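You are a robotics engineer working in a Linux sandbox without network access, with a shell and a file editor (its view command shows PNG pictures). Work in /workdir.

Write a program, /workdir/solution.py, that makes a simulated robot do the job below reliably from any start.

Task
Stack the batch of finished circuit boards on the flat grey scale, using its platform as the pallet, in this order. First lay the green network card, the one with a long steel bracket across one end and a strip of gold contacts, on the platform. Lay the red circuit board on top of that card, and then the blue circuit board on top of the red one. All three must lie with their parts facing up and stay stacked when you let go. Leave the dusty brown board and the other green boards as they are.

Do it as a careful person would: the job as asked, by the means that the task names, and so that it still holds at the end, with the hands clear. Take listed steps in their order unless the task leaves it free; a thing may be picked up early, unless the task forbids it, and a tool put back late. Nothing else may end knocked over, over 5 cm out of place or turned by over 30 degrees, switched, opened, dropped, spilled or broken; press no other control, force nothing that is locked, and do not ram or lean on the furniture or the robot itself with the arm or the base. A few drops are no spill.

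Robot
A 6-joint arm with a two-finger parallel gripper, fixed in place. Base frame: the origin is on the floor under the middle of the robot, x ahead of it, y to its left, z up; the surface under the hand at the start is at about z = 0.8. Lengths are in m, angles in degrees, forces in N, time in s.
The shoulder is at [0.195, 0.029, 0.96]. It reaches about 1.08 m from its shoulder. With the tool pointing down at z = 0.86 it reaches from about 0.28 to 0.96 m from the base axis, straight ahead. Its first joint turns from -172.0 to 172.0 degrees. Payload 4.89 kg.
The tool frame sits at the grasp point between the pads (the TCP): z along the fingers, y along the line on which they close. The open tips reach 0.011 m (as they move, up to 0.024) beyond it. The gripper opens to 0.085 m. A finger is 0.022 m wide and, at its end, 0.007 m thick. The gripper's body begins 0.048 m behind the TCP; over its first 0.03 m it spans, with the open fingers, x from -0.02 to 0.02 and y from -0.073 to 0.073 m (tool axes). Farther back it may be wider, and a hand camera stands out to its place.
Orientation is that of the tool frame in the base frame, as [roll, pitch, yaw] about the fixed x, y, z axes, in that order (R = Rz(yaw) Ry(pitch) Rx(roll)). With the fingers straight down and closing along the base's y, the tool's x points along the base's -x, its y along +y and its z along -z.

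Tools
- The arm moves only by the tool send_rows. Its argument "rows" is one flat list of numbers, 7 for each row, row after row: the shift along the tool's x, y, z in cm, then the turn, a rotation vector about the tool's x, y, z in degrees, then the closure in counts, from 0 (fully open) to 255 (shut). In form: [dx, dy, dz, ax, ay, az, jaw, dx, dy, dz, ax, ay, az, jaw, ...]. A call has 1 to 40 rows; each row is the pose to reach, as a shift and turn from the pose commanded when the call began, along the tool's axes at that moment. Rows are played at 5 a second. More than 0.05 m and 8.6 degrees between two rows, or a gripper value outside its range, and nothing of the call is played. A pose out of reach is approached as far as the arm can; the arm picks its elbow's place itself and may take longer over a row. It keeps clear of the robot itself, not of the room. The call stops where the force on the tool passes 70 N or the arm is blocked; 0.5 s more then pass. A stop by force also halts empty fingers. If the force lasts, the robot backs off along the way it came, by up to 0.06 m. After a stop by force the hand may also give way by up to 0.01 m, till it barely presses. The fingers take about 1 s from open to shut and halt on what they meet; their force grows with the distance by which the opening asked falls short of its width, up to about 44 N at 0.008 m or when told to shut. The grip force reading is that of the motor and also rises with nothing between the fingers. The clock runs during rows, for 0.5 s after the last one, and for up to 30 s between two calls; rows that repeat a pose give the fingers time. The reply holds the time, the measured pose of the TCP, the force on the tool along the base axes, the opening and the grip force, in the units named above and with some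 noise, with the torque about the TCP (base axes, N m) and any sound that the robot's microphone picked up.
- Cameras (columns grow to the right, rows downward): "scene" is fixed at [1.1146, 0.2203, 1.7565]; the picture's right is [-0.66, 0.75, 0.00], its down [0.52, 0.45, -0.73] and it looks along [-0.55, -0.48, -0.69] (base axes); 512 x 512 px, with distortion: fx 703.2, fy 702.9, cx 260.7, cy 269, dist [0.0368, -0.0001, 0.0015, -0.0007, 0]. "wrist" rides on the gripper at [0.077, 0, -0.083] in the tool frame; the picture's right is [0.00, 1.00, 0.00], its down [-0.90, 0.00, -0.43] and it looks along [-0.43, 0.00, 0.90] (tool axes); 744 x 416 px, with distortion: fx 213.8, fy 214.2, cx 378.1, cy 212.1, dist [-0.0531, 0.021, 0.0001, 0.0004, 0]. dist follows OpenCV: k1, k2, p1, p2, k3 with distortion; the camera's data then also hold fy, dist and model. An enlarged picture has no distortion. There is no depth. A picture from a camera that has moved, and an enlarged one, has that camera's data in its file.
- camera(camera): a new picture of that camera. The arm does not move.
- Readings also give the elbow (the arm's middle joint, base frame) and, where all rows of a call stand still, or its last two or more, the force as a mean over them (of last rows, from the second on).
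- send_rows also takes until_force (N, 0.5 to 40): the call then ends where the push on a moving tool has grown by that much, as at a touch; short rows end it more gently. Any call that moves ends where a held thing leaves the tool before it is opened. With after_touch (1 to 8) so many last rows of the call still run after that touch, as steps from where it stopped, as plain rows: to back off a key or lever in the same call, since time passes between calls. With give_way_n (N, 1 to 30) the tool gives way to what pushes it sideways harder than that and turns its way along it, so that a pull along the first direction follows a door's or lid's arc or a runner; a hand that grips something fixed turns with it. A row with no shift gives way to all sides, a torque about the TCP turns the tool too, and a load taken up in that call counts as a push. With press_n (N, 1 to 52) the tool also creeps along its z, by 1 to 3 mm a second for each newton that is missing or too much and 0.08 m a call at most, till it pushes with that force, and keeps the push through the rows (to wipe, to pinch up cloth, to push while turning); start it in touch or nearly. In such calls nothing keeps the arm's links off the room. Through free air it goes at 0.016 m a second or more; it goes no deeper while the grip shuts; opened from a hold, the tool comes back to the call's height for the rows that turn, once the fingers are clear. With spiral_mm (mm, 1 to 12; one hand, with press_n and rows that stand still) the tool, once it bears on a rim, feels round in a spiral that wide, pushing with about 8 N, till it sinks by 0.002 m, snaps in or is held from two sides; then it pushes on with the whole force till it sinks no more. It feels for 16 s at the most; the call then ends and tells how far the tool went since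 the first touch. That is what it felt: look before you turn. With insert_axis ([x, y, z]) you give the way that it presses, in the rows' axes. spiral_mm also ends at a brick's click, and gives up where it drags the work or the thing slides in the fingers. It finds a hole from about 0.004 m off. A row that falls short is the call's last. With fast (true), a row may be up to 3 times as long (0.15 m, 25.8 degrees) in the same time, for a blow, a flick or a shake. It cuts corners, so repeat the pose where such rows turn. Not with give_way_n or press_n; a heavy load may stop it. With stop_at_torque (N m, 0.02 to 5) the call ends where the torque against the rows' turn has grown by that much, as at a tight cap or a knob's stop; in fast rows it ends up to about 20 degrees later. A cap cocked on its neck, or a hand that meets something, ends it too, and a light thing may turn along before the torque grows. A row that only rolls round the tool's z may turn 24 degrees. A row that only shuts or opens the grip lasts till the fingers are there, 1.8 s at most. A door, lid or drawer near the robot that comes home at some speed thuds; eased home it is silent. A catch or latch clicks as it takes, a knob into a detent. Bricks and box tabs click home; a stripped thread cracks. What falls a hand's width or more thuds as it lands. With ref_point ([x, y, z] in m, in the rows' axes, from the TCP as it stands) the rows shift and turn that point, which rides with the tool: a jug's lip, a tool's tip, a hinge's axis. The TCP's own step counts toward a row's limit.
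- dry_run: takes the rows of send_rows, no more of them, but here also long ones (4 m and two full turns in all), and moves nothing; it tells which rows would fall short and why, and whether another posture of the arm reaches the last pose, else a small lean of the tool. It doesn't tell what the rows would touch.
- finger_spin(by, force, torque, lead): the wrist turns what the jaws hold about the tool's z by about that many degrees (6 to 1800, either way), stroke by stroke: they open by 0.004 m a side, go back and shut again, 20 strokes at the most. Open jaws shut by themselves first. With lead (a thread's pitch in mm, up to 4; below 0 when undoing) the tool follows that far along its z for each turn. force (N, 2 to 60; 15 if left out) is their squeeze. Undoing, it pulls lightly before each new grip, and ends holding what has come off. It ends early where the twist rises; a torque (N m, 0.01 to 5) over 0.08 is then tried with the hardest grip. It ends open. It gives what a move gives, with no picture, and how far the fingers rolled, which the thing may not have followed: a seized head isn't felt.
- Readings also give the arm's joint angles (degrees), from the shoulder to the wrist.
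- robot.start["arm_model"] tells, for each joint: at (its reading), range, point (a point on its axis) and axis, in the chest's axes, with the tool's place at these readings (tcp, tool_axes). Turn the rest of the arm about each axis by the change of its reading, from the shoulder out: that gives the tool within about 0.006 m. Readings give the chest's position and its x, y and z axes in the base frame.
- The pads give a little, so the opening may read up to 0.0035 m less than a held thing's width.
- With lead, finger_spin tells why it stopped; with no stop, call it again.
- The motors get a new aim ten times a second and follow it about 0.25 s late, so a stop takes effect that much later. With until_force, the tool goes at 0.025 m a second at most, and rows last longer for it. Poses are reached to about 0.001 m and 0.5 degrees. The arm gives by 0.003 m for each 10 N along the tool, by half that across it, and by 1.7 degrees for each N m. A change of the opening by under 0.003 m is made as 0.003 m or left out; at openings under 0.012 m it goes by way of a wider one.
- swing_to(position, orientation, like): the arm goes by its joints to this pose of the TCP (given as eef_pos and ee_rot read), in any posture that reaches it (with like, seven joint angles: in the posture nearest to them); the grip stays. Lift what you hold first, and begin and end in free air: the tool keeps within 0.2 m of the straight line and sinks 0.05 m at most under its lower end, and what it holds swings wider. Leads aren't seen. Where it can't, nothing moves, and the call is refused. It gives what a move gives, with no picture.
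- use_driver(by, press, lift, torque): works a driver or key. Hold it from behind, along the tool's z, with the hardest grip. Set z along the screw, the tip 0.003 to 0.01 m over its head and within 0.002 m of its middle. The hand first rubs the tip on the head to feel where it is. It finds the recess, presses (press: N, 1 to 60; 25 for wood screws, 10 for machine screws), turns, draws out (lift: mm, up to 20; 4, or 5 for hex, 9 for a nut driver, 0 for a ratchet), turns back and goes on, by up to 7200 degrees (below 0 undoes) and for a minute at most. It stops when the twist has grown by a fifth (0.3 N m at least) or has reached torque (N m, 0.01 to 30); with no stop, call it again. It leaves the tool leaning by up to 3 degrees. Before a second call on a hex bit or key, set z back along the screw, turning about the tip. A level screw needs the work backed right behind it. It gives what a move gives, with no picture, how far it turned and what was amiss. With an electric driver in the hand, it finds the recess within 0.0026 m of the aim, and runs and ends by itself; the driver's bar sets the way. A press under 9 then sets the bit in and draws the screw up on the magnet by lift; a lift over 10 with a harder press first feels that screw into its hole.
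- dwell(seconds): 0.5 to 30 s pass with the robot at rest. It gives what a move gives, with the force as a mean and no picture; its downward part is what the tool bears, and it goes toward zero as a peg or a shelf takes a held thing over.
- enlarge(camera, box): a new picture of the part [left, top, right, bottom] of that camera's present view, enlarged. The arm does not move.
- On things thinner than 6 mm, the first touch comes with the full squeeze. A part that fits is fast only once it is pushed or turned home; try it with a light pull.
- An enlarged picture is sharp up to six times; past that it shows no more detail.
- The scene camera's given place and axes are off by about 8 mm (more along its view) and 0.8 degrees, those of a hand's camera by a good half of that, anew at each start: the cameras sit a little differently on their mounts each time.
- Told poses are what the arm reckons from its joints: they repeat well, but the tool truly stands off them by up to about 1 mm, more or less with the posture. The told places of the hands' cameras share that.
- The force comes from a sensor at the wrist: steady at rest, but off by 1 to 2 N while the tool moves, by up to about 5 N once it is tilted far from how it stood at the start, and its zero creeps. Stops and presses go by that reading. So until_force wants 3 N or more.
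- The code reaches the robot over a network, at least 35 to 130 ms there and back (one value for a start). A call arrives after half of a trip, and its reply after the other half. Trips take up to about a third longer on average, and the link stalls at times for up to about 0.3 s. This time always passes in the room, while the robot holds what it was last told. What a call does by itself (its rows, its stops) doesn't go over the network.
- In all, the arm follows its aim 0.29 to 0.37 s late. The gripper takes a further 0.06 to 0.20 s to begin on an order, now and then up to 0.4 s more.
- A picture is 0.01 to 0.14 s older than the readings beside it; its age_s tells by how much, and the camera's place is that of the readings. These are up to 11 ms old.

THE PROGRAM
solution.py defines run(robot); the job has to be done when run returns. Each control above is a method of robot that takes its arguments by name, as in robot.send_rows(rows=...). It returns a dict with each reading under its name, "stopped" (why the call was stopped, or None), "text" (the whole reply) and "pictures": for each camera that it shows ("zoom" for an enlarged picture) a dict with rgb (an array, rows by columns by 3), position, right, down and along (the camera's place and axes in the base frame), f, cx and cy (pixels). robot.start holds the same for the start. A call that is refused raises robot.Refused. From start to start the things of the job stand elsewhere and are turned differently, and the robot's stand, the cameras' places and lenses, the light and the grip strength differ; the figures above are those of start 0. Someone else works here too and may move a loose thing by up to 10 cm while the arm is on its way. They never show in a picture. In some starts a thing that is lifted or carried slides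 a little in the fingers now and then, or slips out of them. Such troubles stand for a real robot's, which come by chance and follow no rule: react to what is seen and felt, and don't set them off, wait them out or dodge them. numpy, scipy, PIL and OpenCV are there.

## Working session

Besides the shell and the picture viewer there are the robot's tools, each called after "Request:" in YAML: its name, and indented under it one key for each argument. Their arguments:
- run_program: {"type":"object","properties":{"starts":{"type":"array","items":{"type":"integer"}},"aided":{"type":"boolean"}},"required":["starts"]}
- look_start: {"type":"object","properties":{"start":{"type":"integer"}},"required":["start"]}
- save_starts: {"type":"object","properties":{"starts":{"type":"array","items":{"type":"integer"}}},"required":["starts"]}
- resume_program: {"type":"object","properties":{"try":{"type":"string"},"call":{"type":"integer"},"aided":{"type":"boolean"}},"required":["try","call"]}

Start 0 reads:
time_s: 0.0
eef_pos: [0.2764, -0.3726, 1.0263]
ee_rot: [180.0, -0.1, -180.0]
wrist_force: [0.0, 0.0, 0.0]
moment: [0.0, 0.0, 0.0]
finger_gap: 0.0853
gripper_force: 0.0
joint angles: [-77.9, -8.9, 0.0, 115.4, 106.4, 90.1, -78.0]
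elbow: [0.0531, 0.0659, 1.38]
chest position: [-0.0001, 0.0, 0.96]
chest axes: [[1.0, 0.0, 0.0], [0.0, 1.0, 0.0], [0.0, 0.0, 1.0]]
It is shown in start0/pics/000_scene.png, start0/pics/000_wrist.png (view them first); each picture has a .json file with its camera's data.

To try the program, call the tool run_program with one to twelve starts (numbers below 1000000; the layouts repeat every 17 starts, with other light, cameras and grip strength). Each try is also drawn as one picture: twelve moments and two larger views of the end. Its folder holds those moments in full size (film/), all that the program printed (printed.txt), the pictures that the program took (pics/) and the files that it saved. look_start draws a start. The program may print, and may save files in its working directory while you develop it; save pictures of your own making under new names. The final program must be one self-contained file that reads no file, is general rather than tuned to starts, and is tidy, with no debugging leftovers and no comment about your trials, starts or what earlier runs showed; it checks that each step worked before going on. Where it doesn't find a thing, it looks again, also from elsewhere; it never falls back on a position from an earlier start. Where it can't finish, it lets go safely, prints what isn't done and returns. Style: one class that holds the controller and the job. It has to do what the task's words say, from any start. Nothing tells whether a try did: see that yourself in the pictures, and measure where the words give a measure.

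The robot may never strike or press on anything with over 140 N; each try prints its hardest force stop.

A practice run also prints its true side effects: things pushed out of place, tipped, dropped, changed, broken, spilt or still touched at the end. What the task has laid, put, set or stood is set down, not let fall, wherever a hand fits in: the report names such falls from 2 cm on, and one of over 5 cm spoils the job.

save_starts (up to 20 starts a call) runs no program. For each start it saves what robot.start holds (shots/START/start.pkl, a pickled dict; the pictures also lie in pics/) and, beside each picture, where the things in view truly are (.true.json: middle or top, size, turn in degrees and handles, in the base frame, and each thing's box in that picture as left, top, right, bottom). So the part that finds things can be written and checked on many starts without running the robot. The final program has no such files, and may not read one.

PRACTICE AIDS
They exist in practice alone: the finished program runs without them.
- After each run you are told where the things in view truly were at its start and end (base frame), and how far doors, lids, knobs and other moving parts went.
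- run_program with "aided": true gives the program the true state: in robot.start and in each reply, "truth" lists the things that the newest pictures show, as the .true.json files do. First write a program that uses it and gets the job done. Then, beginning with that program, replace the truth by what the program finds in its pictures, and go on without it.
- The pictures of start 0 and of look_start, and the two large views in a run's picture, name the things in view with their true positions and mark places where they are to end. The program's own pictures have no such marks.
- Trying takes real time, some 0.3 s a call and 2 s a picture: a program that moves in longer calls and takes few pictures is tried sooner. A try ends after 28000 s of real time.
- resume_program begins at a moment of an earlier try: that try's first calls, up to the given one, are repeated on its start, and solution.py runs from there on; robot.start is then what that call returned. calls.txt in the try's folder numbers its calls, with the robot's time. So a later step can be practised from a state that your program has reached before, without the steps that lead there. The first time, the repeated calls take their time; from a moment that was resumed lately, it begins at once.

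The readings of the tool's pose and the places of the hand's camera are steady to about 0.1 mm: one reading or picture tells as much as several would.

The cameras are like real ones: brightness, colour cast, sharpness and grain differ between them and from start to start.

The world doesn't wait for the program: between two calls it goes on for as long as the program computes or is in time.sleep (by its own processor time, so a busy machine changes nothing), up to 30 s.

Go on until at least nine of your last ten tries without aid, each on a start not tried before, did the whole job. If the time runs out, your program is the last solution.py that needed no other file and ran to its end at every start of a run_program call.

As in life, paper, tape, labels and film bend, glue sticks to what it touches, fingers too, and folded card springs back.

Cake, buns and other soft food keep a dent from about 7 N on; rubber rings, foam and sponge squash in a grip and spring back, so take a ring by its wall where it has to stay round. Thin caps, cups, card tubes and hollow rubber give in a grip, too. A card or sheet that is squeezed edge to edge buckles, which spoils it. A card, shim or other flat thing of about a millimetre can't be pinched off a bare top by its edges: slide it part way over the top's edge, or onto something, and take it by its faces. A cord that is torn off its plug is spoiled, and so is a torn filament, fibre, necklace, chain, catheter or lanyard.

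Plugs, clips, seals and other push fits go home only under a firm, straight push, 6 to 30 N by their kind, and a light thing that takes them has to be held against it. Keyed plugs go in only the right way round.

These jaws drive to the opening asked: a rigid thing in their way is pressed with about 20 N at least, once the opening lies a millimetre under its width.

```bash
cd /workdir; ls -laR . | head -50; cat start0/pics/*.json; nproc; python3 -c "import cv2, numpy, scipy; print(cv2.__version__, numpy.__version__, scipy.__version__)"
```

```text
.:
total 16
drwxr-xr-x  4 agent agent 4096 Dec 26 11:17 .
drwxr-xr-x 22 root  root  4096 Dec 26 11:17 ..
drwxr-xr-x  2 agent agent 4096 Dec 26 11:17 pics
drwxr-xr-x  3 agent agent 4096 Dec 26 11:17 start0

./pics:
total 8
drwxr-xr-x 2 agent agent 4096 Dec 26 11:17 .
drwxr-xr-x 4 agent agent 4096 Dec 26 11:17 ..

./start0:
total 12
drwxr-xr-x 3 agent agent 4096 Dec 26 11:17 .
drwxr-xr-x 4 agent agent 4096 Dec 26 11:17 ..
drwxr-xr-x 2 agent agent 4096 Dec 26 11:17 pics

./start0/pics:
total 820
drwxr-xr-x 2 agent agent   4096 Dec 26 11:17 .
drwxr-xr-x 3 agent agent   4096 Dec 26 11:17 ..
-rw-r--r-- 1 agent agent    277 Jan  1  1970 000_scene.json
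-rw-r--r-- 1 agent agent 415723 Jan  1  1970 000_scene.png
-rw-r--r-- 1 agent agent    270 Jan  1  1970 000_wrist.json
-rw-r--r-- 1 agent agent 404374 Jan  1  1970 000_wrist.png
{"position": [1.1146, 0.2203, 1.7565], "right": [-0.6607, 0.7506, 0.0], "down": [0.5151, 0.4533, -0.7275], "along": [-0.5461, -0.4806, -0.6861], "f": 703.2, "cx": 260.7, "cy": 269.0, "fy": 702.9, "dist": [0.0368, -0.0001, 0.0015, -0.0007, 0], "model": "radial", "age_s": 0.084}{"position": [0.2, -0.3719, 1.1099], "right": [-0.0016, 1.0, 0.0025], "down": [0.9037, 0.0003, 0.4283], "along": [0.4282, 0.0029, -0.9037], "f": 213.8, "cx": 378.1, "cy": 212.1, "fy": 214.2, "dist": [-0.0531, 0.021, 0.0001, 0.0004, 0], "model": "radial", "age_s": 0.024}2
4.12.0 2.3.5 1.16.1
```

View /workdir/start0/pics/000_scene.png

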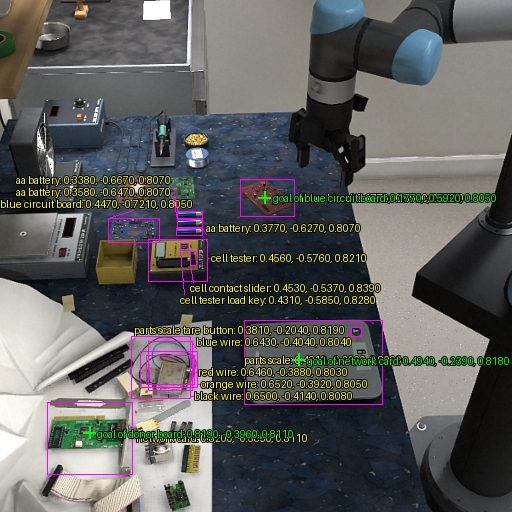

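View /workdir/start0/pics/000_wrist.png

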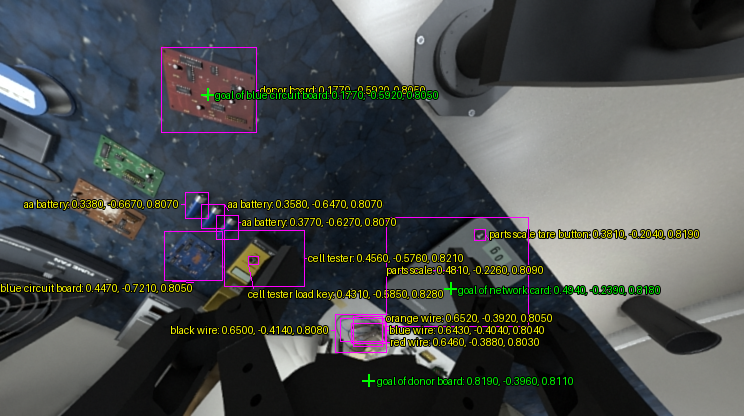

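Request:
save_starts:
  starts: [0,1,2,3,4,5,6,7,8,9,10,11,12,13,14,15,16]

```text
shots/0: start.pkl, pics/000_scene.true.json, pics/000_wrist.true.json
shots/1: start.pkl, pics/000_scene.true.json, pics/000_wrist.true.json
shots/2: start.pkl, pics/000_scene.true.json, pics/000_wrist.true.json
shots/3: start.pkl, pics/000_scene.true.json, pics/000_wrist.true.json
shots/4: start.pkl, pics/000_scene.true.json, pics/000_wrist.true.json
shots/5: start.pkl, pics/000_scene.true.json, pics/000_wrist.true.json
shots/6: start.pkl, pics/000_scene.true.json, pics/000_wrist.true.json
shots/7: start.pkl, pics/000_scene.true.json, pics/000_wrist.true.json
shots/8: start.pkl, pics/000_scene.true.json, pics/000_wrist.true.json
shots/9: start.pkl, pics/000_scene.true.json, pics/000_wrist.true.json
shots/10: start.pkl, pics/000_scene.true.json, pics/000_wrist.true.json
shots/11: start.pkl, pics/000_scene.true.json, pics/000_wrist.true.json
shots/12: start.pkl, pics/000_scene.true.json, pics/000_wrist.true.json
shots/13: start.pkl, pics/000_scene.true.json, pics/000_wrist.true.json
shots/14: start.pkl, pics/000_scene.true.json, pics/000_wrist.true.json
shots/15: start.pkl, pics/000_scene.true.json, pics/000_wrist.true.json
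shots/16: start.pkl, pics/000_scene.true.json, pics/000_wrist.true.json
```

```bash
cd /workdir; ls -R shots/0; cat shots/0/pics/000_scene.true.json; echo; python3 -c "
import pickle
d=pickle.load(open('shots/0/start.pkl','rb'))
for k,v in d.items():
    if k=='pictures':
        for c,p in v.items(): print(c,{a:(b.shape if a=='rgb' else b) for a,b in p.items()})
    else: print(k,repr(v))
"
```

```text
shots/0:
pics
start.pkl

shots/0/pics:
000_scene.json
000_scene.png
000_scene.true.json
000_wrist.json
000_wrist.png
000_wrist.true.json
{"time_s": 0.0, "things": [{"name": "network card", "centre": [0.82, -0.385, 0.811], "size": [0.121, 0.131, 0.018], "yaw": -137.0, "tilt": 0, "foot_top_z": [0.802, 0.82], "box": [47, 402, 132, 474]}, {"name": "parts scale pan", "top": [0.494, -0.239, 0.818], "size": [0.146, 0.14], "yaw": -135.0}, {"name": "donor board", "centre": [0.177, -0.592, 0.805], "size": [0.112, 0.07, 0.01], "yaw": 74.0, "tilt": 0, "foot_top_z": [0.8, 0.81], "box": [240, 179, 294, 216]}, {"name": "blue circuit board", "centre": [0.447, -0.721, 0.805], "size": [0.096, 0.068, 0.01], "yaw": 131.0, "tilt": 0, "foot_top_z": [0.8, 0.81], "box": [108, 218, 159, 242]}, {"name": "parts scale tare button", "centre": [0.381, -0.204, 0.819], "handles": [[0.381, -0.204, 0.821]], "moves": "slides", "axis": [0.0, 0.0, -1.0], "now": -0.0, "shut_open": [0.0, 0.002], "box": [351, 327, 361, 336]}, {"name": "cell contact slider", "centre": [0.453, -0.537, 0.839], "handles": [[0.453, -0.537, 0.848]], "moves": "slides", "axis": [0.71, -0.71, 0.0], "now": 0.0, "shut_open": [0.0, 0.007], "box": [190, 251, 196, 265]}, {"name": "cell tester load key", "centre": [0.431, -0.585, 0.828], "handles": [[0.431, -0.585, 0.829]], "moves": "slides", "axis": [0.0, 0.0, -1.0], "now": -0.0, "shut_open":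 [0.0, 0.002], "box": [180, 243, 188, 250]}, {"name": "parts scale", "centre": [0.481, -0.226, 0.809], "size": [0.17, 0.22, 0.018], "yaw": -135.0, "tilt": 0, "foot_top_z": [0.8, 0.818], "box": [244, 320, 382, 404]}, {"name": "cell tester", "centre": [0.456, -0.576, 0.821], "size": [0.096, 0.11, 0.042], "yaw": -135.0, "tilt": 0, "foot_top_z": [0.8, 0.842], "box": [148, 239, 207, 281]}, {"name": "aa battery", "centre": [0.377, -0.627, 0.807], "size": [0.05, 0.014, 0.015], "yaw": -45.0, "tilt": 13, "foot_top_z": [0.798, 0.816], "box": [176, 228, 202, 235]}, {"name": "aa battery", "centre": [0.358, -0.647, 0.807], "size": [0.05, 0.014, 0.015], "yaw": -45.0, "tilt": 13, "foot_top_z": [0.798, 0.816], "box": [177, 219, 202, 227]}, {"name": "aa battery", "centre": [0.338, -0.667, 0.807], "size": [0.05, 0.014, 0.015], "yaw": -45.0, "tilt": 13, "foot_top_z": [0.798, 0.816], "box": [177, 211, 202, 218]}, {"name": "blue wire", "centre": [0.643, -0.404, 0.804], "corners": [[0.691, -0.391, 0.803], [0.648, -0.354, 0.809], [0.602, -0.404, 0.807], [0.622, -0.452, 0.803]], "top_z": 0.809, "box": [148, 341, 192, 390]}, {"name": "red wire", "centre": [0.646, -0.388, 0.803], "corners": [[0.689, -0.402, 0.805], [0.647, -0.352, 0.802], [0.622, -0.373, 0.802], [0.638, -0.43, 0.802]], "top_z": 0.806, "box": [146, 355, 194, 384]}, {"name": "black wire", "centre": [0.65, -0.414, 0.808], "corners": [[0.701, -0.431, 0.814], [0.69, -0.353, 0.804], [0.606, -0.394, 0.805], [0.607, -0.456, 0.805]], "top_z": 0.816, "box": [131, 336, 190, 398]}, {"name": "orange wire", "centre": [0.652, -0.392, 0.805], "corners": [[0.686, -0.424, 0.806], [0.686, -0.378, 0.807], [0.618, -0.366, 0.803], [0.602, -0.403, 0.803]], "top_z": 0.807, "box": [140, 351, 197, 387]}]}
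stopped None
text 'time_s: 0.0\neef_pos: [0.2764, -0.3726, 1.0263]\nee_rot: [180.0, -0.1, -180.0]\nwrist_force: [0.0, 0.0, 0.0]\nmoment: [0.0, 0.0, 0.0]\nfinger_gap: 0.0853\ngripper_force: 0.0\njoint angles: [-77.9, -8.9, 0.0, 115.4, 106.4, 90.1, -78.0]\nelbow: [0.0531, 0.0659, 1.38]\nchest position: [-0.0001, 0.0, 0.96]\nchest axes: [[1.0, 0.0, 0.0], [0.0, 1.0, 0.0], [0.0, 0.0, 1.0]]'
time_s 0.0
eef_pos [0.2764, -0.3726, 1.0263]
ee_rot [180.0, -0.1, -180.0]
wrist_force [0.0, 0.0, 0.0]
moment [0.0, 0.0, 0.0]
finger_gap 0.0853
gripper_force 0.0
joint angles [-77.9, -8.9, 0.0, 115.4, 106.4, 90.1, -78.0]
elbow [0.0531, 0.0659, 1.38]
chest position [-0.0001, 0.0, 0.96]
chest axes [[1.0, 0.0, 0.0], [0.0, 1.0, 0.0], [0.0, 0.0, 1.0]]
scene {'position': array([1.1146, 0.2203, 1.7565]), 'right': array([-0.6607,  0.7506,  0.    ]), 'down': array([ 0.5151,  0.4533, -0.7275]), 'along': array([-0.5461, -0.4806, -0.6861]), 'f': 703.2, 'cx': 260.7, 'cy': 269.0, 'fy': 702.9, 'dist': array([ 0.0368, -0.0001,  0.0015, -0.0007,  0.    ]), 'model': 'radial', 'age_s': 0.084, 'rgb': (512, 512, 3)}
wrist {'position': array([ 0.2   , -0.3719,  1.1099]), 'right': array([-0.0016,  1.    ,  0.0025]), 'down': array([9.037e-01, 3.000e-04, 4.283e-01]), 'along': array([ 0.4282,  0.0029, -0.9037]), 'f': 213.8, 'cx': 378.1, 'cy': 212.1, 'fy': 214.2, 'dist': array([-0.0531,  0.021 ,  0.0001,  0.0004,  0.    ]), 'model': 'radial', 'age_s': 0.024, 'rgb': (416, 744, 3)}
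arm_model {'at': [-77.91, -8.93, 0.0, 115.41, 106.42, 90.1, -77.95], 'range': [[-170.0, 170.0], [-95.0, 112.0], [0.0, 0.0], [2.0, 164.0], [-66.0, 273.0], [-170.0, 170.0], [-175.0, 175.0]], 'point': [[0.06, 0.0, 0.0], [0.1949, 0.0289, 0.0], [0.1949, 0.0289, 0.0], [0.053, 0.066, 0.4198], [0.1317, -0.3016, 0.3087], [0.2559, -0.275, 0.3087], [0.2767, -0.3727, 0.2086]], 'axis': [[0.0, 0.0, 1.0], [0.9778, 0.2094, 0.0], [0.0, 0.0, 0.0], [0.9778, 0.2094, 0.0], [-0.9778, -0.2094, 0.0], [-0.2094, 0.9778, 0.001], [-0.0019, 0.0006, -1.0]], 'slides': [False, False, False, False, False, False, False], 'tcp': [0.2764, -0.3726, 0.0665], 'tool_axes': [[-1.0, -0.0007, 0.0019], [-0.0007, 1.0, 0.0006], [-0.0019, 0.0006, -1.0]]}
```

```bash
cd /workdir; python3 -c "
import pickle,json
for s in range(17):
    d=pickle.load(open(f'shots/{s}/start.pkl','rb'))
    p=d['pictures']['scene']
    print('==',s,d['eef_pos'],d['ee_rot'],d['joint angles'],d['chest position'],'cam',p['position'],p['along'],p['f'],d['pictures']['wrist']['f'], d['arm_model']['point'][:2])
    seen=set()
    for c in ['scene','wrist']:
      for t in json.load(open(f'shots/{s}/pics/000_{c}.true.json'))['things']:
        if t['name'] in ('network card','donor board','blue circuit board','parts scale','parts scale pan') and t['name'] not in seen:
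            seen.add(t['name'])
            print('   ',c,t['name'],t.get('centre',t.get('top')),t['size'],t['yaw'],t.get('tilt'),t.get('foot_top_z'),t.get('box'))
        elif t['name'] not in seen and not any(w in t['name'] for w in ['wire','battery','cell','tare']):
            seen.add(t['name']); print('      other',t['name'])
"
python3 -c "
from PIL import Image
import numpy as np
for k,(a,b) in enumerate([(0,6),(6,12),(12,17)]):
    W=Image.new('RGB',(1536,1024))
    for i,s in enumerate(range(a,b)):
        W.paste(Image.open(f'shots/{s}/pics/000_scene.png'),((i%3)*512,(i//3)*512))
    W.save(f'pics/m{k}.png')
"
```

```text
== 0 [0.2764, -0.3726, 1.0263] [180.0, -0.1, -180.0] [-77.9, -8.9, 0.0, 115.4, 106.4, 90.1, -78.0] [-0.0001, 0.0, 0.96] cam [1.1146 0.2203 1.7565] [-0.5461 -0.4806 -0.6861] 703.2 213.8 [[0.06, 0.0, 0.0], [0.1949, 0.0289, 0.0]]
    scene network card [0.82, -0.385, 0.811] [0.121, 0.131, 0.018] -137.0 0 [0.802, 0.82] [47, 402, 132, 474]
    scene parts scale pan [0.494, -0.239, 0.818] [0.146, 0.14] -135.0 None None None
    scene donor board [0.177, -0.592, 0.805] [0.112, 0.07, 0.01] 74.0 0 [0.8, 0.81] [240, 179, 294, 216]
    scene blue circuit board [0.447, -0.721, 0.805] [0.096, 0.068, 0.01] 131.0 0 [0.8, 0.81] [108, 218, 159, 242]
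    scene parts scale [0.481, -0.226, 0.809] [0.17, 0.22, 0.018] -135.0 0 [0.8, 0.818] [244, 320, 382, 404]
== 1 [0.5832, -0.1524, 1.0952] [180.0, 0.0, 180.0] [-30.5, 5.2, 0.0, 91.5, 96.8, 90.0, -30.5] [-0.0, 0.0001, 0.9602] cam [ 0.2039 -1.0076  1.5733] [ 0.1749  0.6233 -0.7621] 418.0 213.8 [[0.06, 0.0, 0.0], [0.13, 0.1189, 0.0]]
    scene network card [0.785, -0.42, 0.811] [0.121, 0.131, 0.018] -137.0 0 [0.802, 0.82] [387, 216, 444, 266]
    scene parts scale pan [0.458, -0.274, 0.818] [0.146, 0.14] -135.0 None None None
    scene donor board [0.173, -0.436, 0.805] [0.112, 0.07, 0.01] 49.0 0 [0.8, 0.81] [143, 282, 198, 330]
    scene blue circuit board [0.407, -0.75, 0.805] [0.096, 0.068, 0.01] 141.0 0 [0.8, 0.81] [292, 385, 352, 440]
    scene parts scale [0.446, -0.262, 0.809] [0.17, 0.22, 0.018] -135.0 0 [0.8, 0.818] [216, 193, 317, 260]
      other edge connector adapter
      other 20-pin memory chip marked 006
      other jumper board
      other 20-pin memory chip marked 005
      other 16-pin memory chip
      other clear relay
      other tin signal modulator
      other slot cover
      other nylon plug
      other printer port bracket
== 2 [0.0878, -0.6192, 1.0105] [180.0, 0.0, 180.0] [-99.9, 17.8, 0.0, 88.9, 106.6, 90.0, -99.9] [0.0001, 0.0001, 0.9599] cam [ 1.0692 -0.1128  1.4802] [-0.685  -0.2627 -0.6795] 496.3 213.8 [[0.06, 0.0, 0.0], [0.1959, -0.0238, 0.0]]
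    scene network card [0.82, -0.385, 0.811] [0.121, 0.131, 0.018] -137.0 0 [0.802, 0.82] [103, 405, 211, 484]
    scene parts scale pan [0.494, -0.239, 0.818] [0.146, 0.14] -135.0 None None None
    scene donor board [0.126, -0.508, 0.805] [0.112, 0.07, 0.01] 63.0 0 [0.8, 0.81] [234, 176, 284, 205]
    scene blue circuit board [0.428, -0.745, 0.805] [0.096, 0.068, 0.01] 158.0 0 [0.8, 0.81] [78, 222, 133, 256]
      other solder reel
      other brass tip cleaner
      other board with two cracked joints
      other soldering iron
      other iron stand
      other brown circuit board
== 3 [0.4035, -0.3806, 1.0021] [-180.0, 0.0, -179.9] [-63.1, 3.9, 0.0, 107.0, 110.9, 90.0, -63.2] [-0.0002, -0.0001, 0.96] cam [0.6801 0.3688 1.434 ] [-0.2467 -0.7792 -0.5762] 424.8 213.8 [[0.06, 0.0, 0.0], [0.183, 0.0625, 0.0]]
    scene network card [0.82, -0.385, 0.811] [0.121, 0.131, 0.018] -137.0 0 [0.802, 0.82] [57, 308, 125, 357]
    scene parts scale pan [0.494, -0.239, 0.818] [0.146, 0.14] -135.0 None None None
    scene donor board [0.268, -0.373, 0.805] [0.112, 0.07, 0.01] 137.0 0 [0.8, 0.81] [298, 270, 350, 297]
    scene blue circuit board [0.424, -0.717, 0.805] [0.096, 0.068, 0.01] 156.0 0 [0.8, 0.81] [209, 220, 245, 234]
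    scene parts scale [0.481, -0.226, 0.809] [0.17, 0.22, 0.018] -135.0 0 [0.8, 0.818] [195, 301, 323, 386]
      other tin signal modulator
== 4 [0.2914, -0.5361, 1.018] [180.0, 0.0, -180.0] [-79.9, 12.7, 0.0, 94.3, 107.0, 90.0, -79.9] [0.0, -0.0001, 0.9599] cam [1.1277 0.3618 1.5715] [-0.602  -0.5906 -0.5374] 699.6 213.8 [[0.06, 0.0, 0.0], [0.1959, 0.0241, 0.0]]
    scene network card [0.749, -0.385, 0.811] [0.121, 0.131, 0.018] -137.0 0 [0.802, 0.82] [48, 382, 136, 443]
    scene parts scale pan [0.423, -0.239, 0.818] [0.146, 0.14] -135.0 None None None
    scene donor board [0.12, -0.514, 0.805] [0.112, 0.07, 0.01] 77.0 0 [0.8, 0.81] [276, 229, 330, 258]
    scene blue circuit board [0.359, -0.725, 0.805] [0.096, 0.068, 0.01] -25.0 0 [0.8, 0.81] [133, 236, 183, 256]
      other board with two cracked joints
      other board preheater power switch
      other brown circuit board
== 5 [0.0642, -0.493, 1.0011] [-179.9, 0.0, 180.0] [-105.3, 1.2, 0.0, 110.0, 111.3, 90.0, -105.3] [-0.0, 0.0, 0.96] cam [ 0.9682 -0.0872  1.5967] [-0.5474 -0.2706 -0.7919] 536.0 213.8 [[0.06, 0.0, 0.0], [0.1931, -0.0365, 0.0]]
    scene network card [0.82, -0.385, 0.811] [0.121, 0.131, 0.018] -137.0 0 [0.802, 0.82] [74, 414, 178, 498]
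    scene parts scale pan [0.494, -0.239, 0.818] [0.146, 0.14] -135.0 None None None
    scene donor board [0.285, -0.366, 0.805] [0.112, 0.07, 0.01] -81.0 0 [0.8, 0.81] [256, 207, 319, 244]
    scene blue circuit board [0.435, -0.739, 0.805] [0.096, 0.068, 0.01] -135.0 0 [0.8, 0.81] [69, 195, 110, 237]
      other solder reel
      other board with two cracked joints
      other brass tip cleaner
== 6 [0.1403, -0.4976, 1.0287] [-180.0, 0.0, -180.0] [-96.2, 1.4, 0.0, 105.5, 107.0, 90.0, -96.2] [0.0, 0.0, 0.9599] cam [0.4927 0.1803 1.6179] [-0.0406 -0.6352 -0.7713] 477.2 213.8 [[0.06, 0.0, 0.0], [0.1972, -0.015, 0.0]]
    scene network card [0.785, -0.42, 0.811] [0.121, 0.131, 0.018] -137.0 0 [0.802, 0.82] [79, 275, 145, 340]
    scene parts scale pan [0.458, -0.274, 0.818] [0.146, 0.14] -135.0 None None None
    scene donor board [0.286, -0.541, 0.805] [0.112, 0.07, 0.01] -71.0 0 [0.8, 0.81] [311, 229, 362, 272]
    scene blue circuit board [0.39, -0.778, 0.805] [0.096, 0.068, 0.01] -34.0 0 [0.8, 0.81] [258, 170, 303, 197]
      other board with two cracked joints
      other solder reel
    scene parts scale [0.446, -0.262, 0.809] [0.17, 0.22, 0.018] -135.0 0 [0.8, 0.818] [206, 304, 347, 429]
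      other brass tip cleaner
== 7 [0.6158, -0.1896, 1.075] [179.9, 0.0, -179.8] [-32.1, 11.4, 0.0, 87.3, 98.7, 89.9, -32.3] [0.0001, -0.0, 0.9601] cam [-0.109  -0.7882  1.4987] [ 0.6313  0.4424 -0.6369] 511.3 213.8 [[0.06, 0.0, 0.0], [0.1333, 0.1169, 0.0]]
    scene network card [0.82, -0.385, 0.811] [0.121, 0.131, 0.018] -137.0 0 [0.802, 0.82] [312, 206, 378, 241]
    scene parts scale pan [0.494, -0.239, 0.818] [0.146, 0.14] -135.0 None None None
    scene donor board [0.359, -0.431, 0.805] [0.112, 0.07, 0.01] -32.0 0 [0.8, 0.81] [210, 337, 284, 386]
    scene blue circuit board [0.435, -0.739, 0.805] [0.096, 0.068, 0.01] -135.0 0 [0.8, 0.81] [401, 387, 470, 447]
    scene parts scale [0.481, -0.226, 0.809] [0.17, 0.22, 0.018] -135.0 0 [0.8, 0.818] [145, 243, 258, 309]
      other 20-pin memory chip marked 006
      other edge connector adapter
      other 20-pin memory chip marked 005
      other 16-pin memory chip
      other clear relay
      other tin signal modulator
      other jumper board
      other slot cover
      other nylon plug
      other small zip bag
== 8 [0.2971, -0.3293, 1.0304] [180.0, 0.0, 180.0] [-73.5, -13.0, 0.0, 118.1, 105.1, 90.0, -73.5] [0.0001, 0.0, 0.96] cam [1.3293 0.1768 1.6777] [-0.6711 -0.4071 -0.6196] 711.9 213.8 [[0.06, 0.0, 0.0], [0.1923, 0.0392, 0.0]]
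    scene network card [0.82, -0.385, 0.811] [0.121, 0.131, 0.018] -137.0 0 [0.802, 0.82] [85, 382, 175, 447]
    scene parts scale pan [0.494, -0.239, 0.818] [0.146, 0.14] -135.0 None None None
    scene donor board [0.252, -0.402, 0.805] [0.112, 0.07, 0.01] -158.0 0 [0.8, 0.81] [277, 222, 315, 256]
    scene blue circuit board [0.607, -0.569, 0.805] [0.096, 0.068, 0.01] 146.0 0 [0.8, 0.81] [97, 288, 156, 325]
    scene parts scale [0.481, -0.226, 0.809] [0.17, 0.22, 0.018] -135.0 0 [0.8, 0.818] [252, 288, 393, 369]
== 9 [0.3611, -0.2424, 1.0047] [180.0, 0.0, -180.0] [-59.1, -14.9, 0.0, 123.4, 108.4, 90.0, -59.1] [-0.0, 0.0002, 0.9599] cam [0.8263 0.3621 1.3924] [-0.3837 -0.7569 -0.529 ] 456.7 213.8 [[0.06, 0.0, 0.0], [0.1785, 0.0708, 0.0]]
    scene network card [0.82, -0.314, 0.811] [0.121, 0.131, 0.018] -137.0 0 [0.802, 0.82] [50, 346, 135, 404]
    scene parts scale pan [0.494, -0.168, 0.818] [0.146, 0.14] -135.0 None None None
    scene donor board [0.282, -0.452, 0.805] [0.112, 0.07, 0.01] 9.0 0 [0.8, 0.81] [282, 252, 334, 278]
    scene blue circuit board [0.435, -0.668, 0.805] [0.096, 0.068, 0.01] -135.0 0 [0.8, 0.81] [201, 231, 235, 251]
    scene parts scale [0.481, -0.155, 0.809] [0.17, 0.22, 0.018] -135.0 0 [0.8, 0.818] [229, 321, 369, 410]
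      other tin signal modulator
== 10 [0.2155, -0.4077, 1.0258] [-180.0, -0.1, -179.9] [-87.0, -8.1, 0.0, 114.9, 106.7, 90.1, -87.1] [-0.0002, -0.0001, 0.96] cam [ 0.0785 -0.8568  1.6341] [ 0.2866  0.5573 -0.7793] 404.8 213.8 [[0.06, 0.0, 0.0], [0.1978, 0.0073, 0.0]]
    scene network card [0.855, -0.35, 0.811] [0.121, 0.131, 0.018] -137.0 0 [0.802, 0.82] [404, 202, 452, 242]
    scene parts scale pan [0.529, -0.204, 0.818] [0.146, 0.14] -135.0 None None None
    scene donor board [0.156, -0.431, 0.805] [0.112, 0.07, 0.01] -89.0 0 [0.8, 0.81] [181, 326, 229, 380]
    scene blue circuit board [0.452, -0.66, 0.805] [0.096, 0.068, 0.01] 42.0 0 [0.8, 0.81] [354, 359, 397, 410]
      other board with two cracked joints
      other solder reel
    scene parts scale [0.516, -0.191, 0.809] [0.17, 0.22, 0.018] -135.0 0 [0.8, 0.818] [247, 198, 338, 257]
== 11 [0.3978, -0.3212, 1.0563] [-180.0, 0.0, 180.0] [-60.3, -4.9, 0.0, 107.5, 102.6, 90.0, -60.3] [-0.0002, 0.0, 0.9599] cam [ 0.9809 -0.4148  1.6924] [-0.5349 -0.002  -0.8449] 459.3 213.8 [[0.06, 0.0, 0.0], [0.1798, 0.0684, 0.0]]
    scene network card [0.855, -0.42, 0.811] [0.121, 0.131, 0.018] -137.0 0 [0.802, 0.82] [230, 427, 326, 515]
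    scene parts scale pan [0.529, -0.274, 0.818] [0.146, 0.14] -135.0 None None None
    scene donor board [0.192, -0.606, 0.805] [0.112, 0.07, 0.01] 113.0 0 [0.8, 0.81] [178, 177, 227, 209]
    scene blue circuit board [0.468, -0.731, 0.805] [0.096, 0.068, 0.01] 137.0 0 [0.8, 0.81] [109, 264, 162, 309]
    scene parts scale [0.516, -0.262, 0.809] [0.17, 0.22, 0.018] -135.0 0 [0.8, 0.818] [288, 253, 410, 362]
      other tin signal modulator
== 12 [0.2099, -0.4091, 1.0746] [180.0, 0.0, 180.0] [-87.8, -9.8, 0.0, 108.9, 99.1, 90.0, -87.8] [0.0, 0.0, 0.9598] cam [-0.0761 -0.9386  1.463 ] [ 0.4666  0.6039 -0.6463] 581.0 213.8 [[0.06, 0.0, 0.0], [0.1979, 0.0053, 0.0]]
    scene network card [0.749, -0.385, 0.811] [0.121, 0.131, 0.018] -137.0 0 [0.802, 0.82] [387, 190, 458, 230]
    scene parts scale pan [0.423, -0.239, 0.818] [0.146, 0.14] -135.0 None None None
    scene donor board [0.262, -0.484, 0.805] [0.112, 0.07, 0.01] -156.0 0 [0.8, 0.81] [218, 331, 295, 399]
    scene blue circuit board [0.364, -0.739, 0.805] [0.096, 0.068, 0.01] -135.0 0 [0.8, 0.81] [410, 410, 473, 482]
    scene parts scale [0.41, -0.226, 0.809] [0.17, 0.22, 0.018] -135.0 0 [0.8, 0.818] [170, 208, 298, 271]
      other board with two cracked joints
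== 13 [0.0594, -0.4376, 0.9994] [-179.7, 0.2, 179.8] [-108.0, -6.8, 0.0, 117.9, 111.3, 89.8, -107.8] [0.0, -0.0002, 0.9599] cam [0.5367 0.1276 1.6684] [-0.1327 -0.5628 -0.8159] 412.5 213.8 [[0.06, 0.0, 0.0], [0.1912, -0.0428, 0.0]]
    scene network card [0.785, -0.42, 0.811] [0.121, 0.131, 0.018] -137.0 0 [0.802, 0.82] [83, 295, 144, 354]
    scene parts scale pan [0.458, -0.274, 0.818] [0.146, 0.14] -135.0 None None None
    scene donor board [0.183, -0.493, 0.805] [0.112, 0.07, 0.01] 113.0 0 [0.8, 0.81] [318, 234, 366, 273]
    scene blue circuit board [0.4, -0.774, 0.805] [0.096, 0.068, 0.01] -135.0 0 [0.8, 0.81] [222, 179, 259, 207]
      other board with two cracked joints
      other solder reel
== 14 [0.2722, -0.4279, 1.0013] [179.9, 0.0, 180.0] [-79.9, -0.9, 0.0, 112.1, 111.1, 90.0, -79.9] [-0.0001, 0.0001, 0.9598] cam [ 1.002  -0.2236  1.6036] [-0.5732 -0.1683 -0.802 ] 553.3 213.8 [[0.06, 0.0, 0.0], [0.1959, 0.0242, 0.0]]
    scene network card [0.785, -0.42, 0.811] [0.121, 0.131, 0.018] -137.0 0 [0.802, 0.82] [120, 395, 231, 482]
    scene parts scale pan [0.458, -0.274, 0.818] [0.146, 0.14] -135.0 None None None
    scene donor board [0.326, -0.354, 0.805] [0.112, 0.07, 0.01] -51.0 0 [0.8, 0.81] [262, 209, 330, 252]
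    scene blue circuit board [0.4, -0.774, 0.805] [0.096, 0.068, 0.01] -135.0 0 [0.8, 0.81] [55, 190, 104, 234]
    scene parts scale [0.445, -0.262, 0.809] [0.17, 0.22, 0.018] -135.0 0 [0.8, 0.818] [256, 234, 408, 348]
== 15 [0.207, -0.4398, 1.0708] [180.0, 0.0, -180.0] [-88.3, -5.6, 0.0, 105.9, 100.3, 90.0, -88.3] [-0.0001, 0.0001, 0.9599] cam [ 0.3416 -1.0046  1.616 ] [ 0.0556  0.6037 -0.7953] 392.2 213.8 [[0.06, 0.0, 0.0], [0.1979, 0.0041, 0.0]]
    scene network card [0.82, -0.385, 0.811] [0.121, 0.131, 0.018] -137.0 0 [0.802, 0.82] [388, 225, 445, 277]
    scene parts scale pan [0.494, -0.239, 0.818] [0.146, 0.14] -135.0 None None None
    scene donor board [0.166, -0.581, 0.805] [0.112, 0.07, 0.01] 155.0 0 [0.8, 0.81] [135, 321, 194, 363]
    scene blue circuit board [0.42, -0.723, 0.805] [0.096, 0.068, 0.01] 59.0 0 [0.8, 0.81] [259, 367, 307, 422]
      other board with two cracked joints
    scene parts scale [0.481, -0.226, 0.809] [0.17, 0.22, 0.018] -135.0 0 [0.8, 0.818] [237, 186, 330, 252]
      other solder reel
== 16 [0.5582, -0.0445, 1.075] [-179.9, -0.1, -180.0] [-20.6, -0.5, 0.0, 100.4, 99.9, 90.1, -20.6] [-0.0002, -0.0001, 0.9601] cam [-0.0503 -0.4361  1.6732] [ 0.6389  0.0721 -0.7659] 477.2 213.8 [[0.06, 0.0, 0.0], [0.1086, 0.1292, 0.0]]
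    scene network card [0.82, -0.385, 0.811] [0.121, 0.131, 0.018] -137.0 0 [0.802, 0.82] [246, 206, 310, 244]
    scene parts scale pan [0.494, -0.239, 0.818] [0.146, 0.14] -135.0 None None None
    scene donor board [0.384, -0.408, 0.805] [0.112, 0.07, 0.01] 121.0 0 [0.8, 0.81] [239, 353, 304, 403]
    scene blue circuit board [0.412, -0.726, 0.805] [0.096, 0.068, 0.01] -36.0 0 [0.8, 0.81] [405, 355, 461, 411]
    scene parts scale [0.481, -0.226, 0.809] [0.17, 0.22, 0.018] -135.0 0 [0.8, 0.818] [129, 276, 253, 378]
      other edge connector adapter
      other 20-pin memory chip marked 006
      other jumper board
      other 20-pin memory chip marked 005
      other 16-pin memory chip
      other clear relay
      other tin signal modulator
      other slot cover
      other nylon plug
      other printer port bracket
```

View /workdir/pics/m0.png

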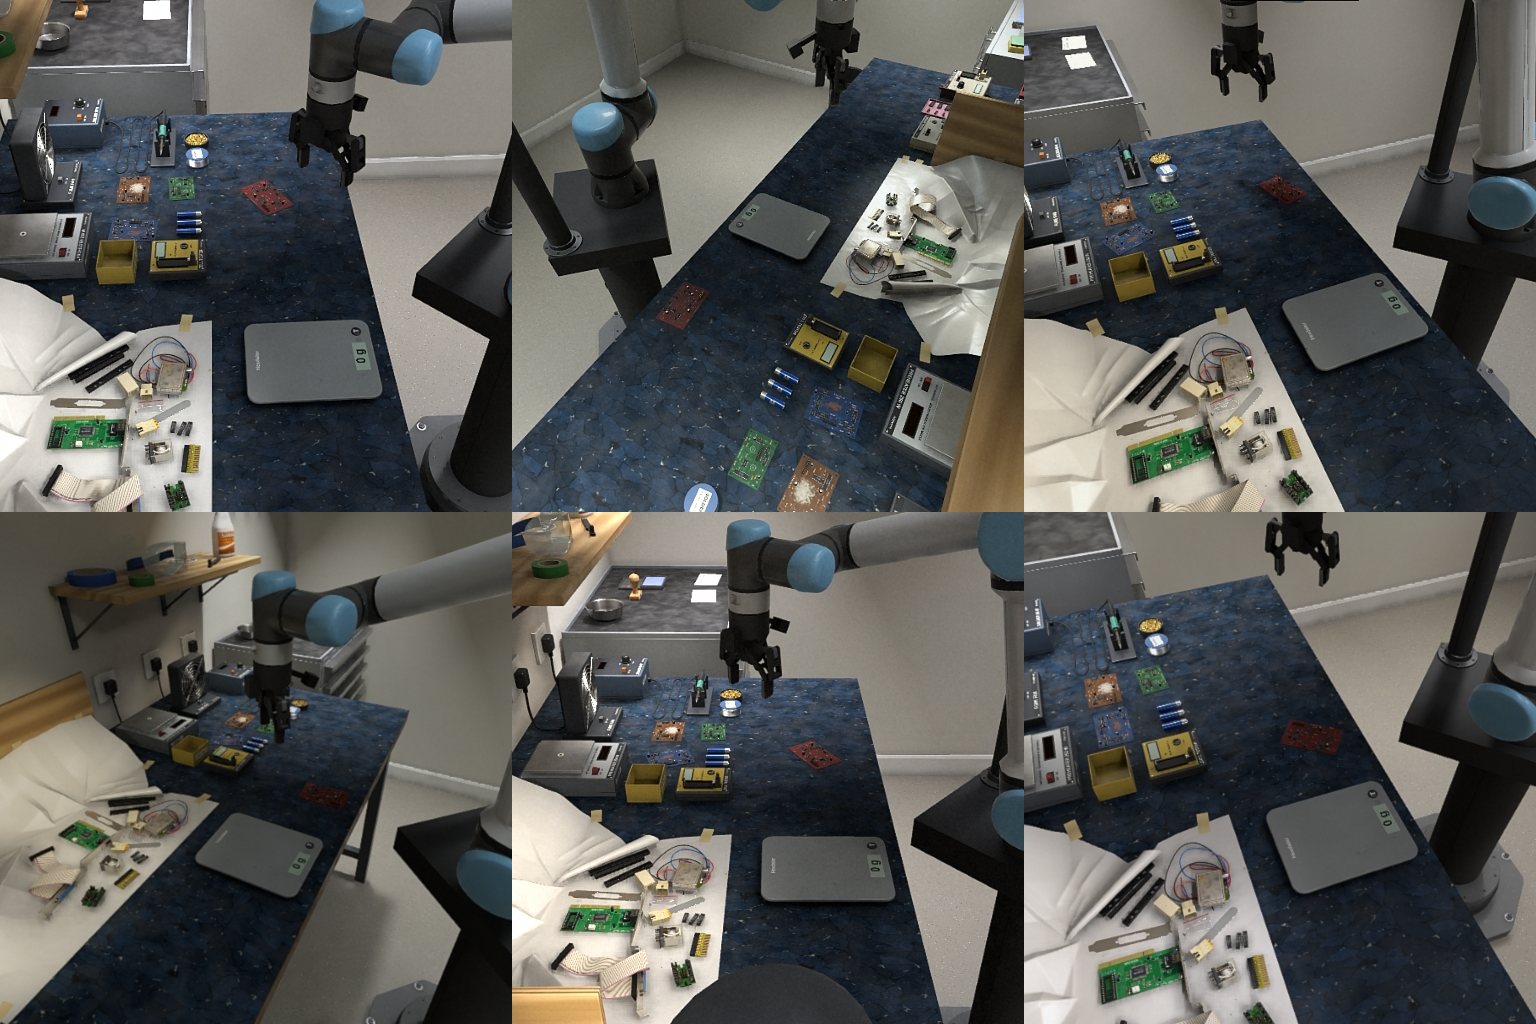

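View /workdir/pics/m1.png

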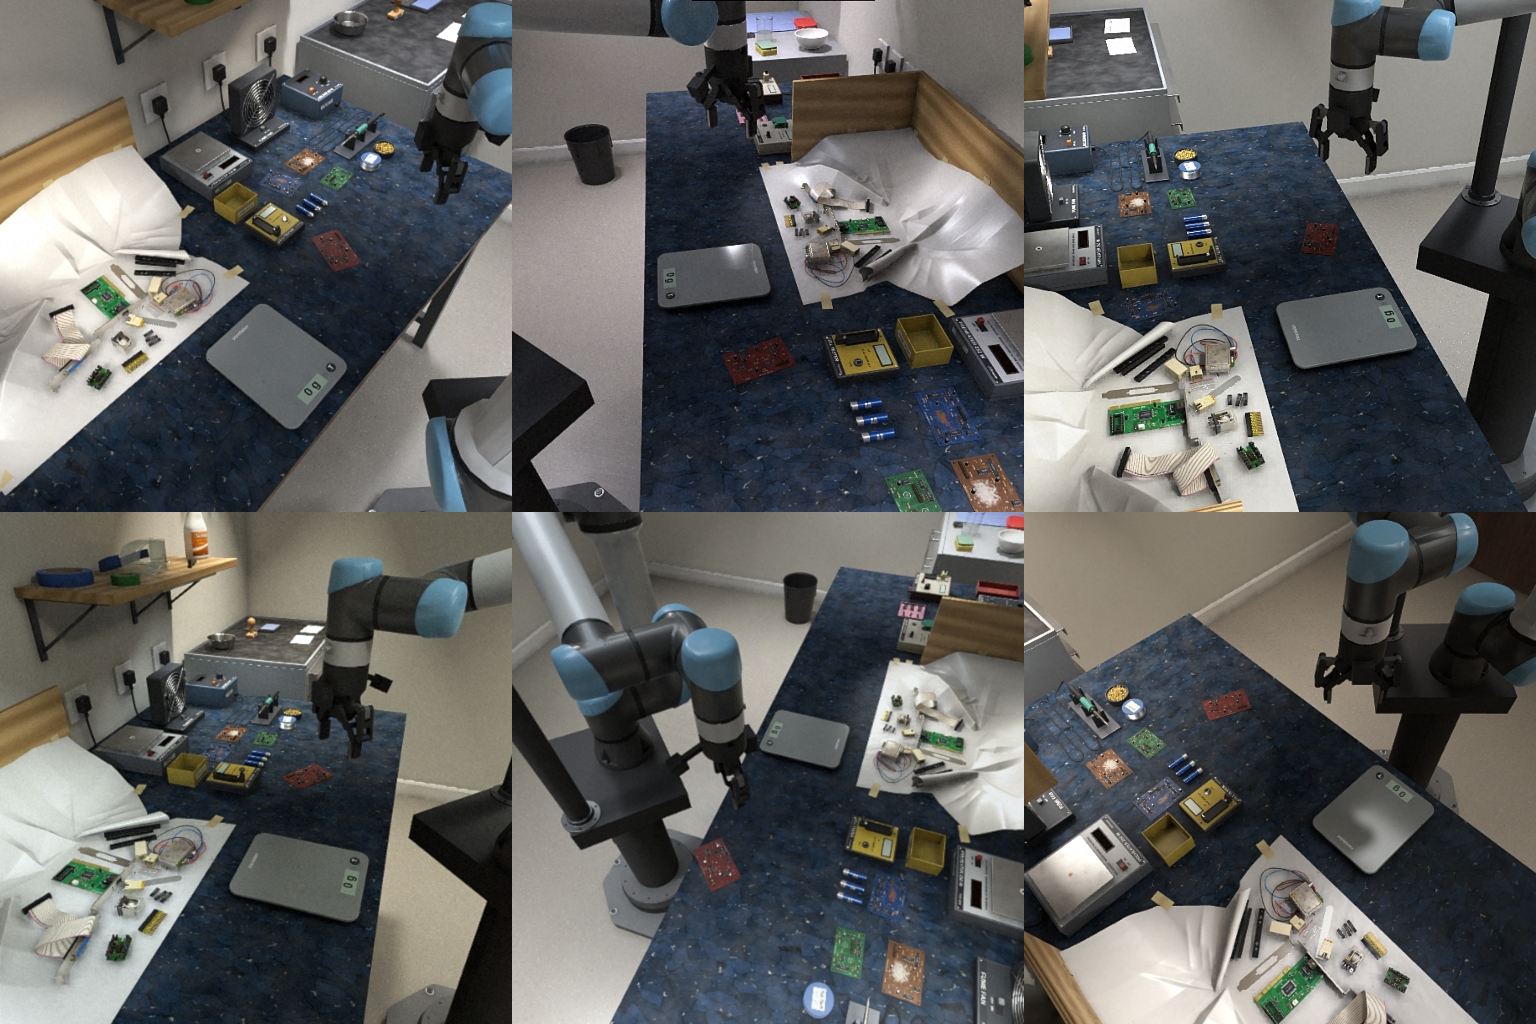

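View /workdir/pics/m2.png

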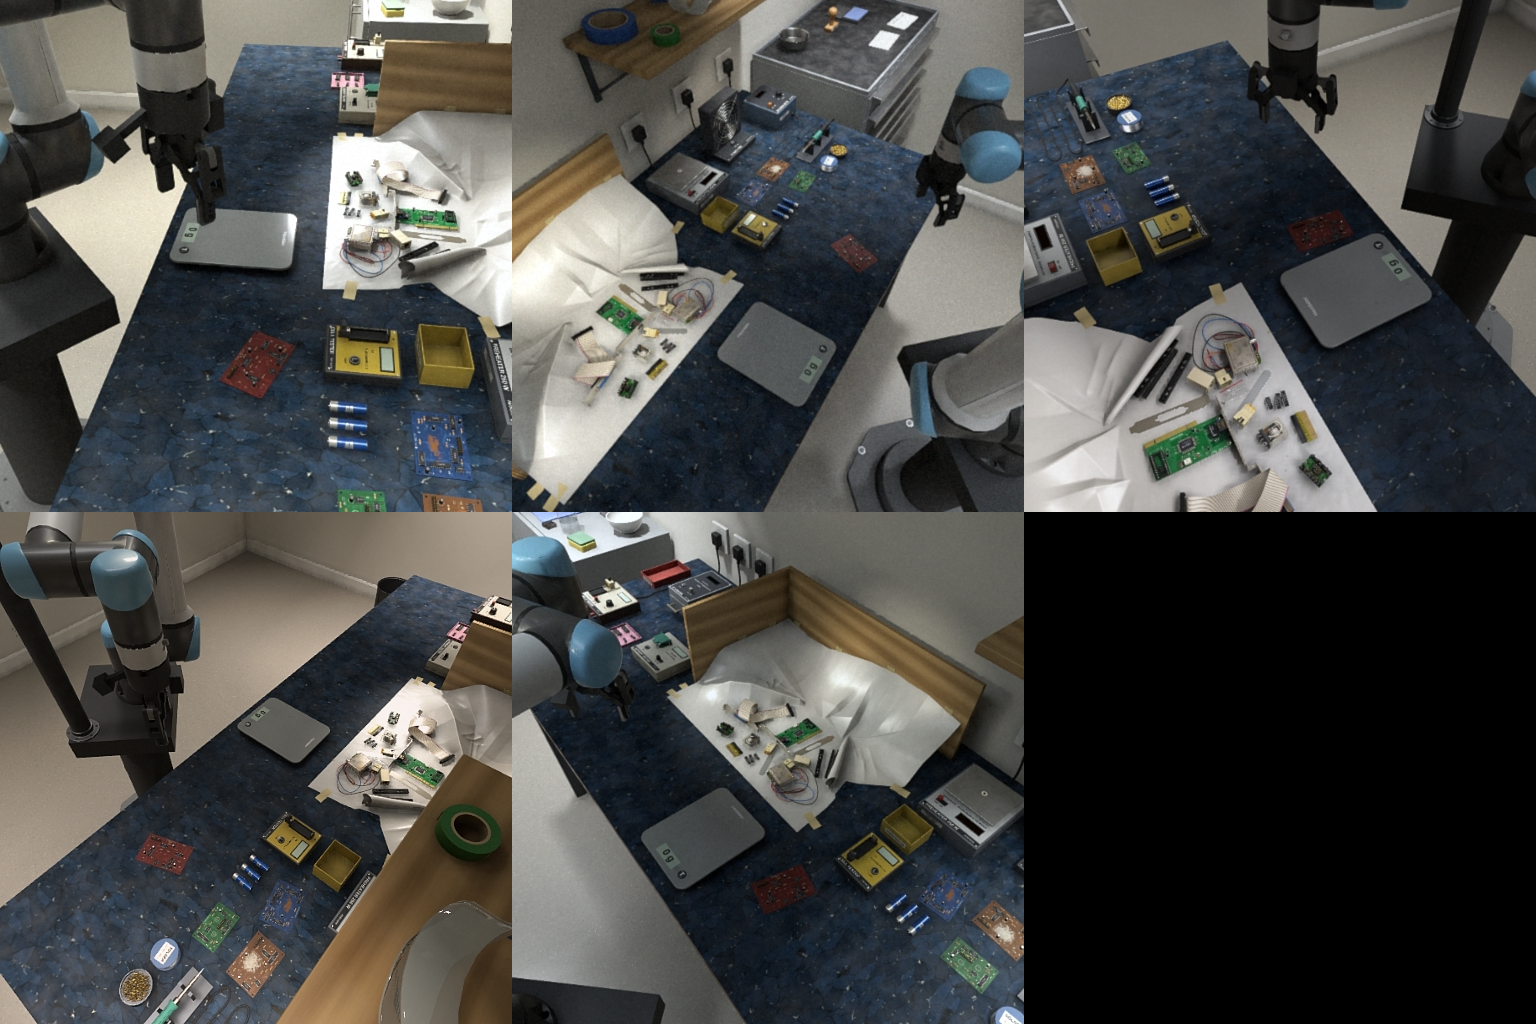

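```bash
mkdir -p /workdir/dev && cd /workdir && cat > dev/motion.py <<'EOF'
import pickle
import numpy as np
from scipy.spatial.transform import Rotation as Rot

def down(yaw):
    return Rot.from_euler('xyz', [180, 0, yaw], degrees=True)

class Arm:
    def __init__(s, robot):
        s.robot = robot; s.last = robot.start
        s.p = np.array(s.last['eef_pos'], float)
        s.R = Rot.from_euler('xyz', s.last['ee_rot'], degrees=True)
        s.jaw = 0; s.n = 0
    def move(s, p=None, R=None, jaw=None, step=0.045, turn=8.0, hold=0, **kw):
        p = s.p if p is None else np.array(p, float); R = s.R if R is None else R
        jaw = s.jaw if jaw is None else jaw
        d = s.R.inv().apply(p - s.p); rv = (s.R.inv() * R).as_rotvec(degrees=True)
        n = int(max(1, np.ceil(np.linalg.norm(d) / step), np.ceil(np.linalg.norm(rv) / turn)))
        rows = []
        for i in list(range(1, n + 1)) + [n] * hold:
            rows += [*(d * 100 * i / n), *(rv * i / n), jaw]
        r = s.robot.send_rows(rows=[float(v) for v in rows], **kw)
        s.last = r; s.jaw = jaw
        if r['stopped']:
            s.p = np.array(r['eef_pos']); s.R = Rot.from_euler('xyz', r['ee_rot'], degrees=True)
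        else:
            s.p, s.R = p, R
        print('move', np.round(p, 4), '|', r['text'].replace('\n', '; ')[:400], list(r.get('pictures', {}) or []))
        return r
    def save(s, r, name):
        pickle.dump(r, open(name + '.pkl', 'wb'))
EOF
cat dev/motion.py > solution.py; cat >> solution.py <<'EOF'

def run(robot):
    a = Arm(robot)
    T = {t['name']: t for t in robot.start['truth']} if isinstance(robot.start['truth'], list) else robot.start['truth']
    print(T.keys())
    for name in ['donor board', 'blue circuit board', 'network card', 'parts scale']:
        t = T[name]; c = np.array(t['centre'])
        yaw = 135
        R = down(yaw)
        p = c - R.apply([0.07, 0, 0]); p[2] = 0.93
        a.move([a.p[0], a.p[1], 1.0])
        a.move([p[0], p[1], 1.0], R)
        a.move(p)
        r = robot.camera(camera='wrist'); a.save(r, name.replace(' ', '_') + '_w')
        r = robot.enlarge(camera='wrist', box=[378-100, 20, 378+100, 220]); a.save(r, name.replace(' ', '_') + '_z')
        print(r['text'], {k: {x: (y.shape if x == 'rgb' else y) for x, y in v.items()} for k, v in r['pictures'].items()})
EOF
```

```text
(no output)
```

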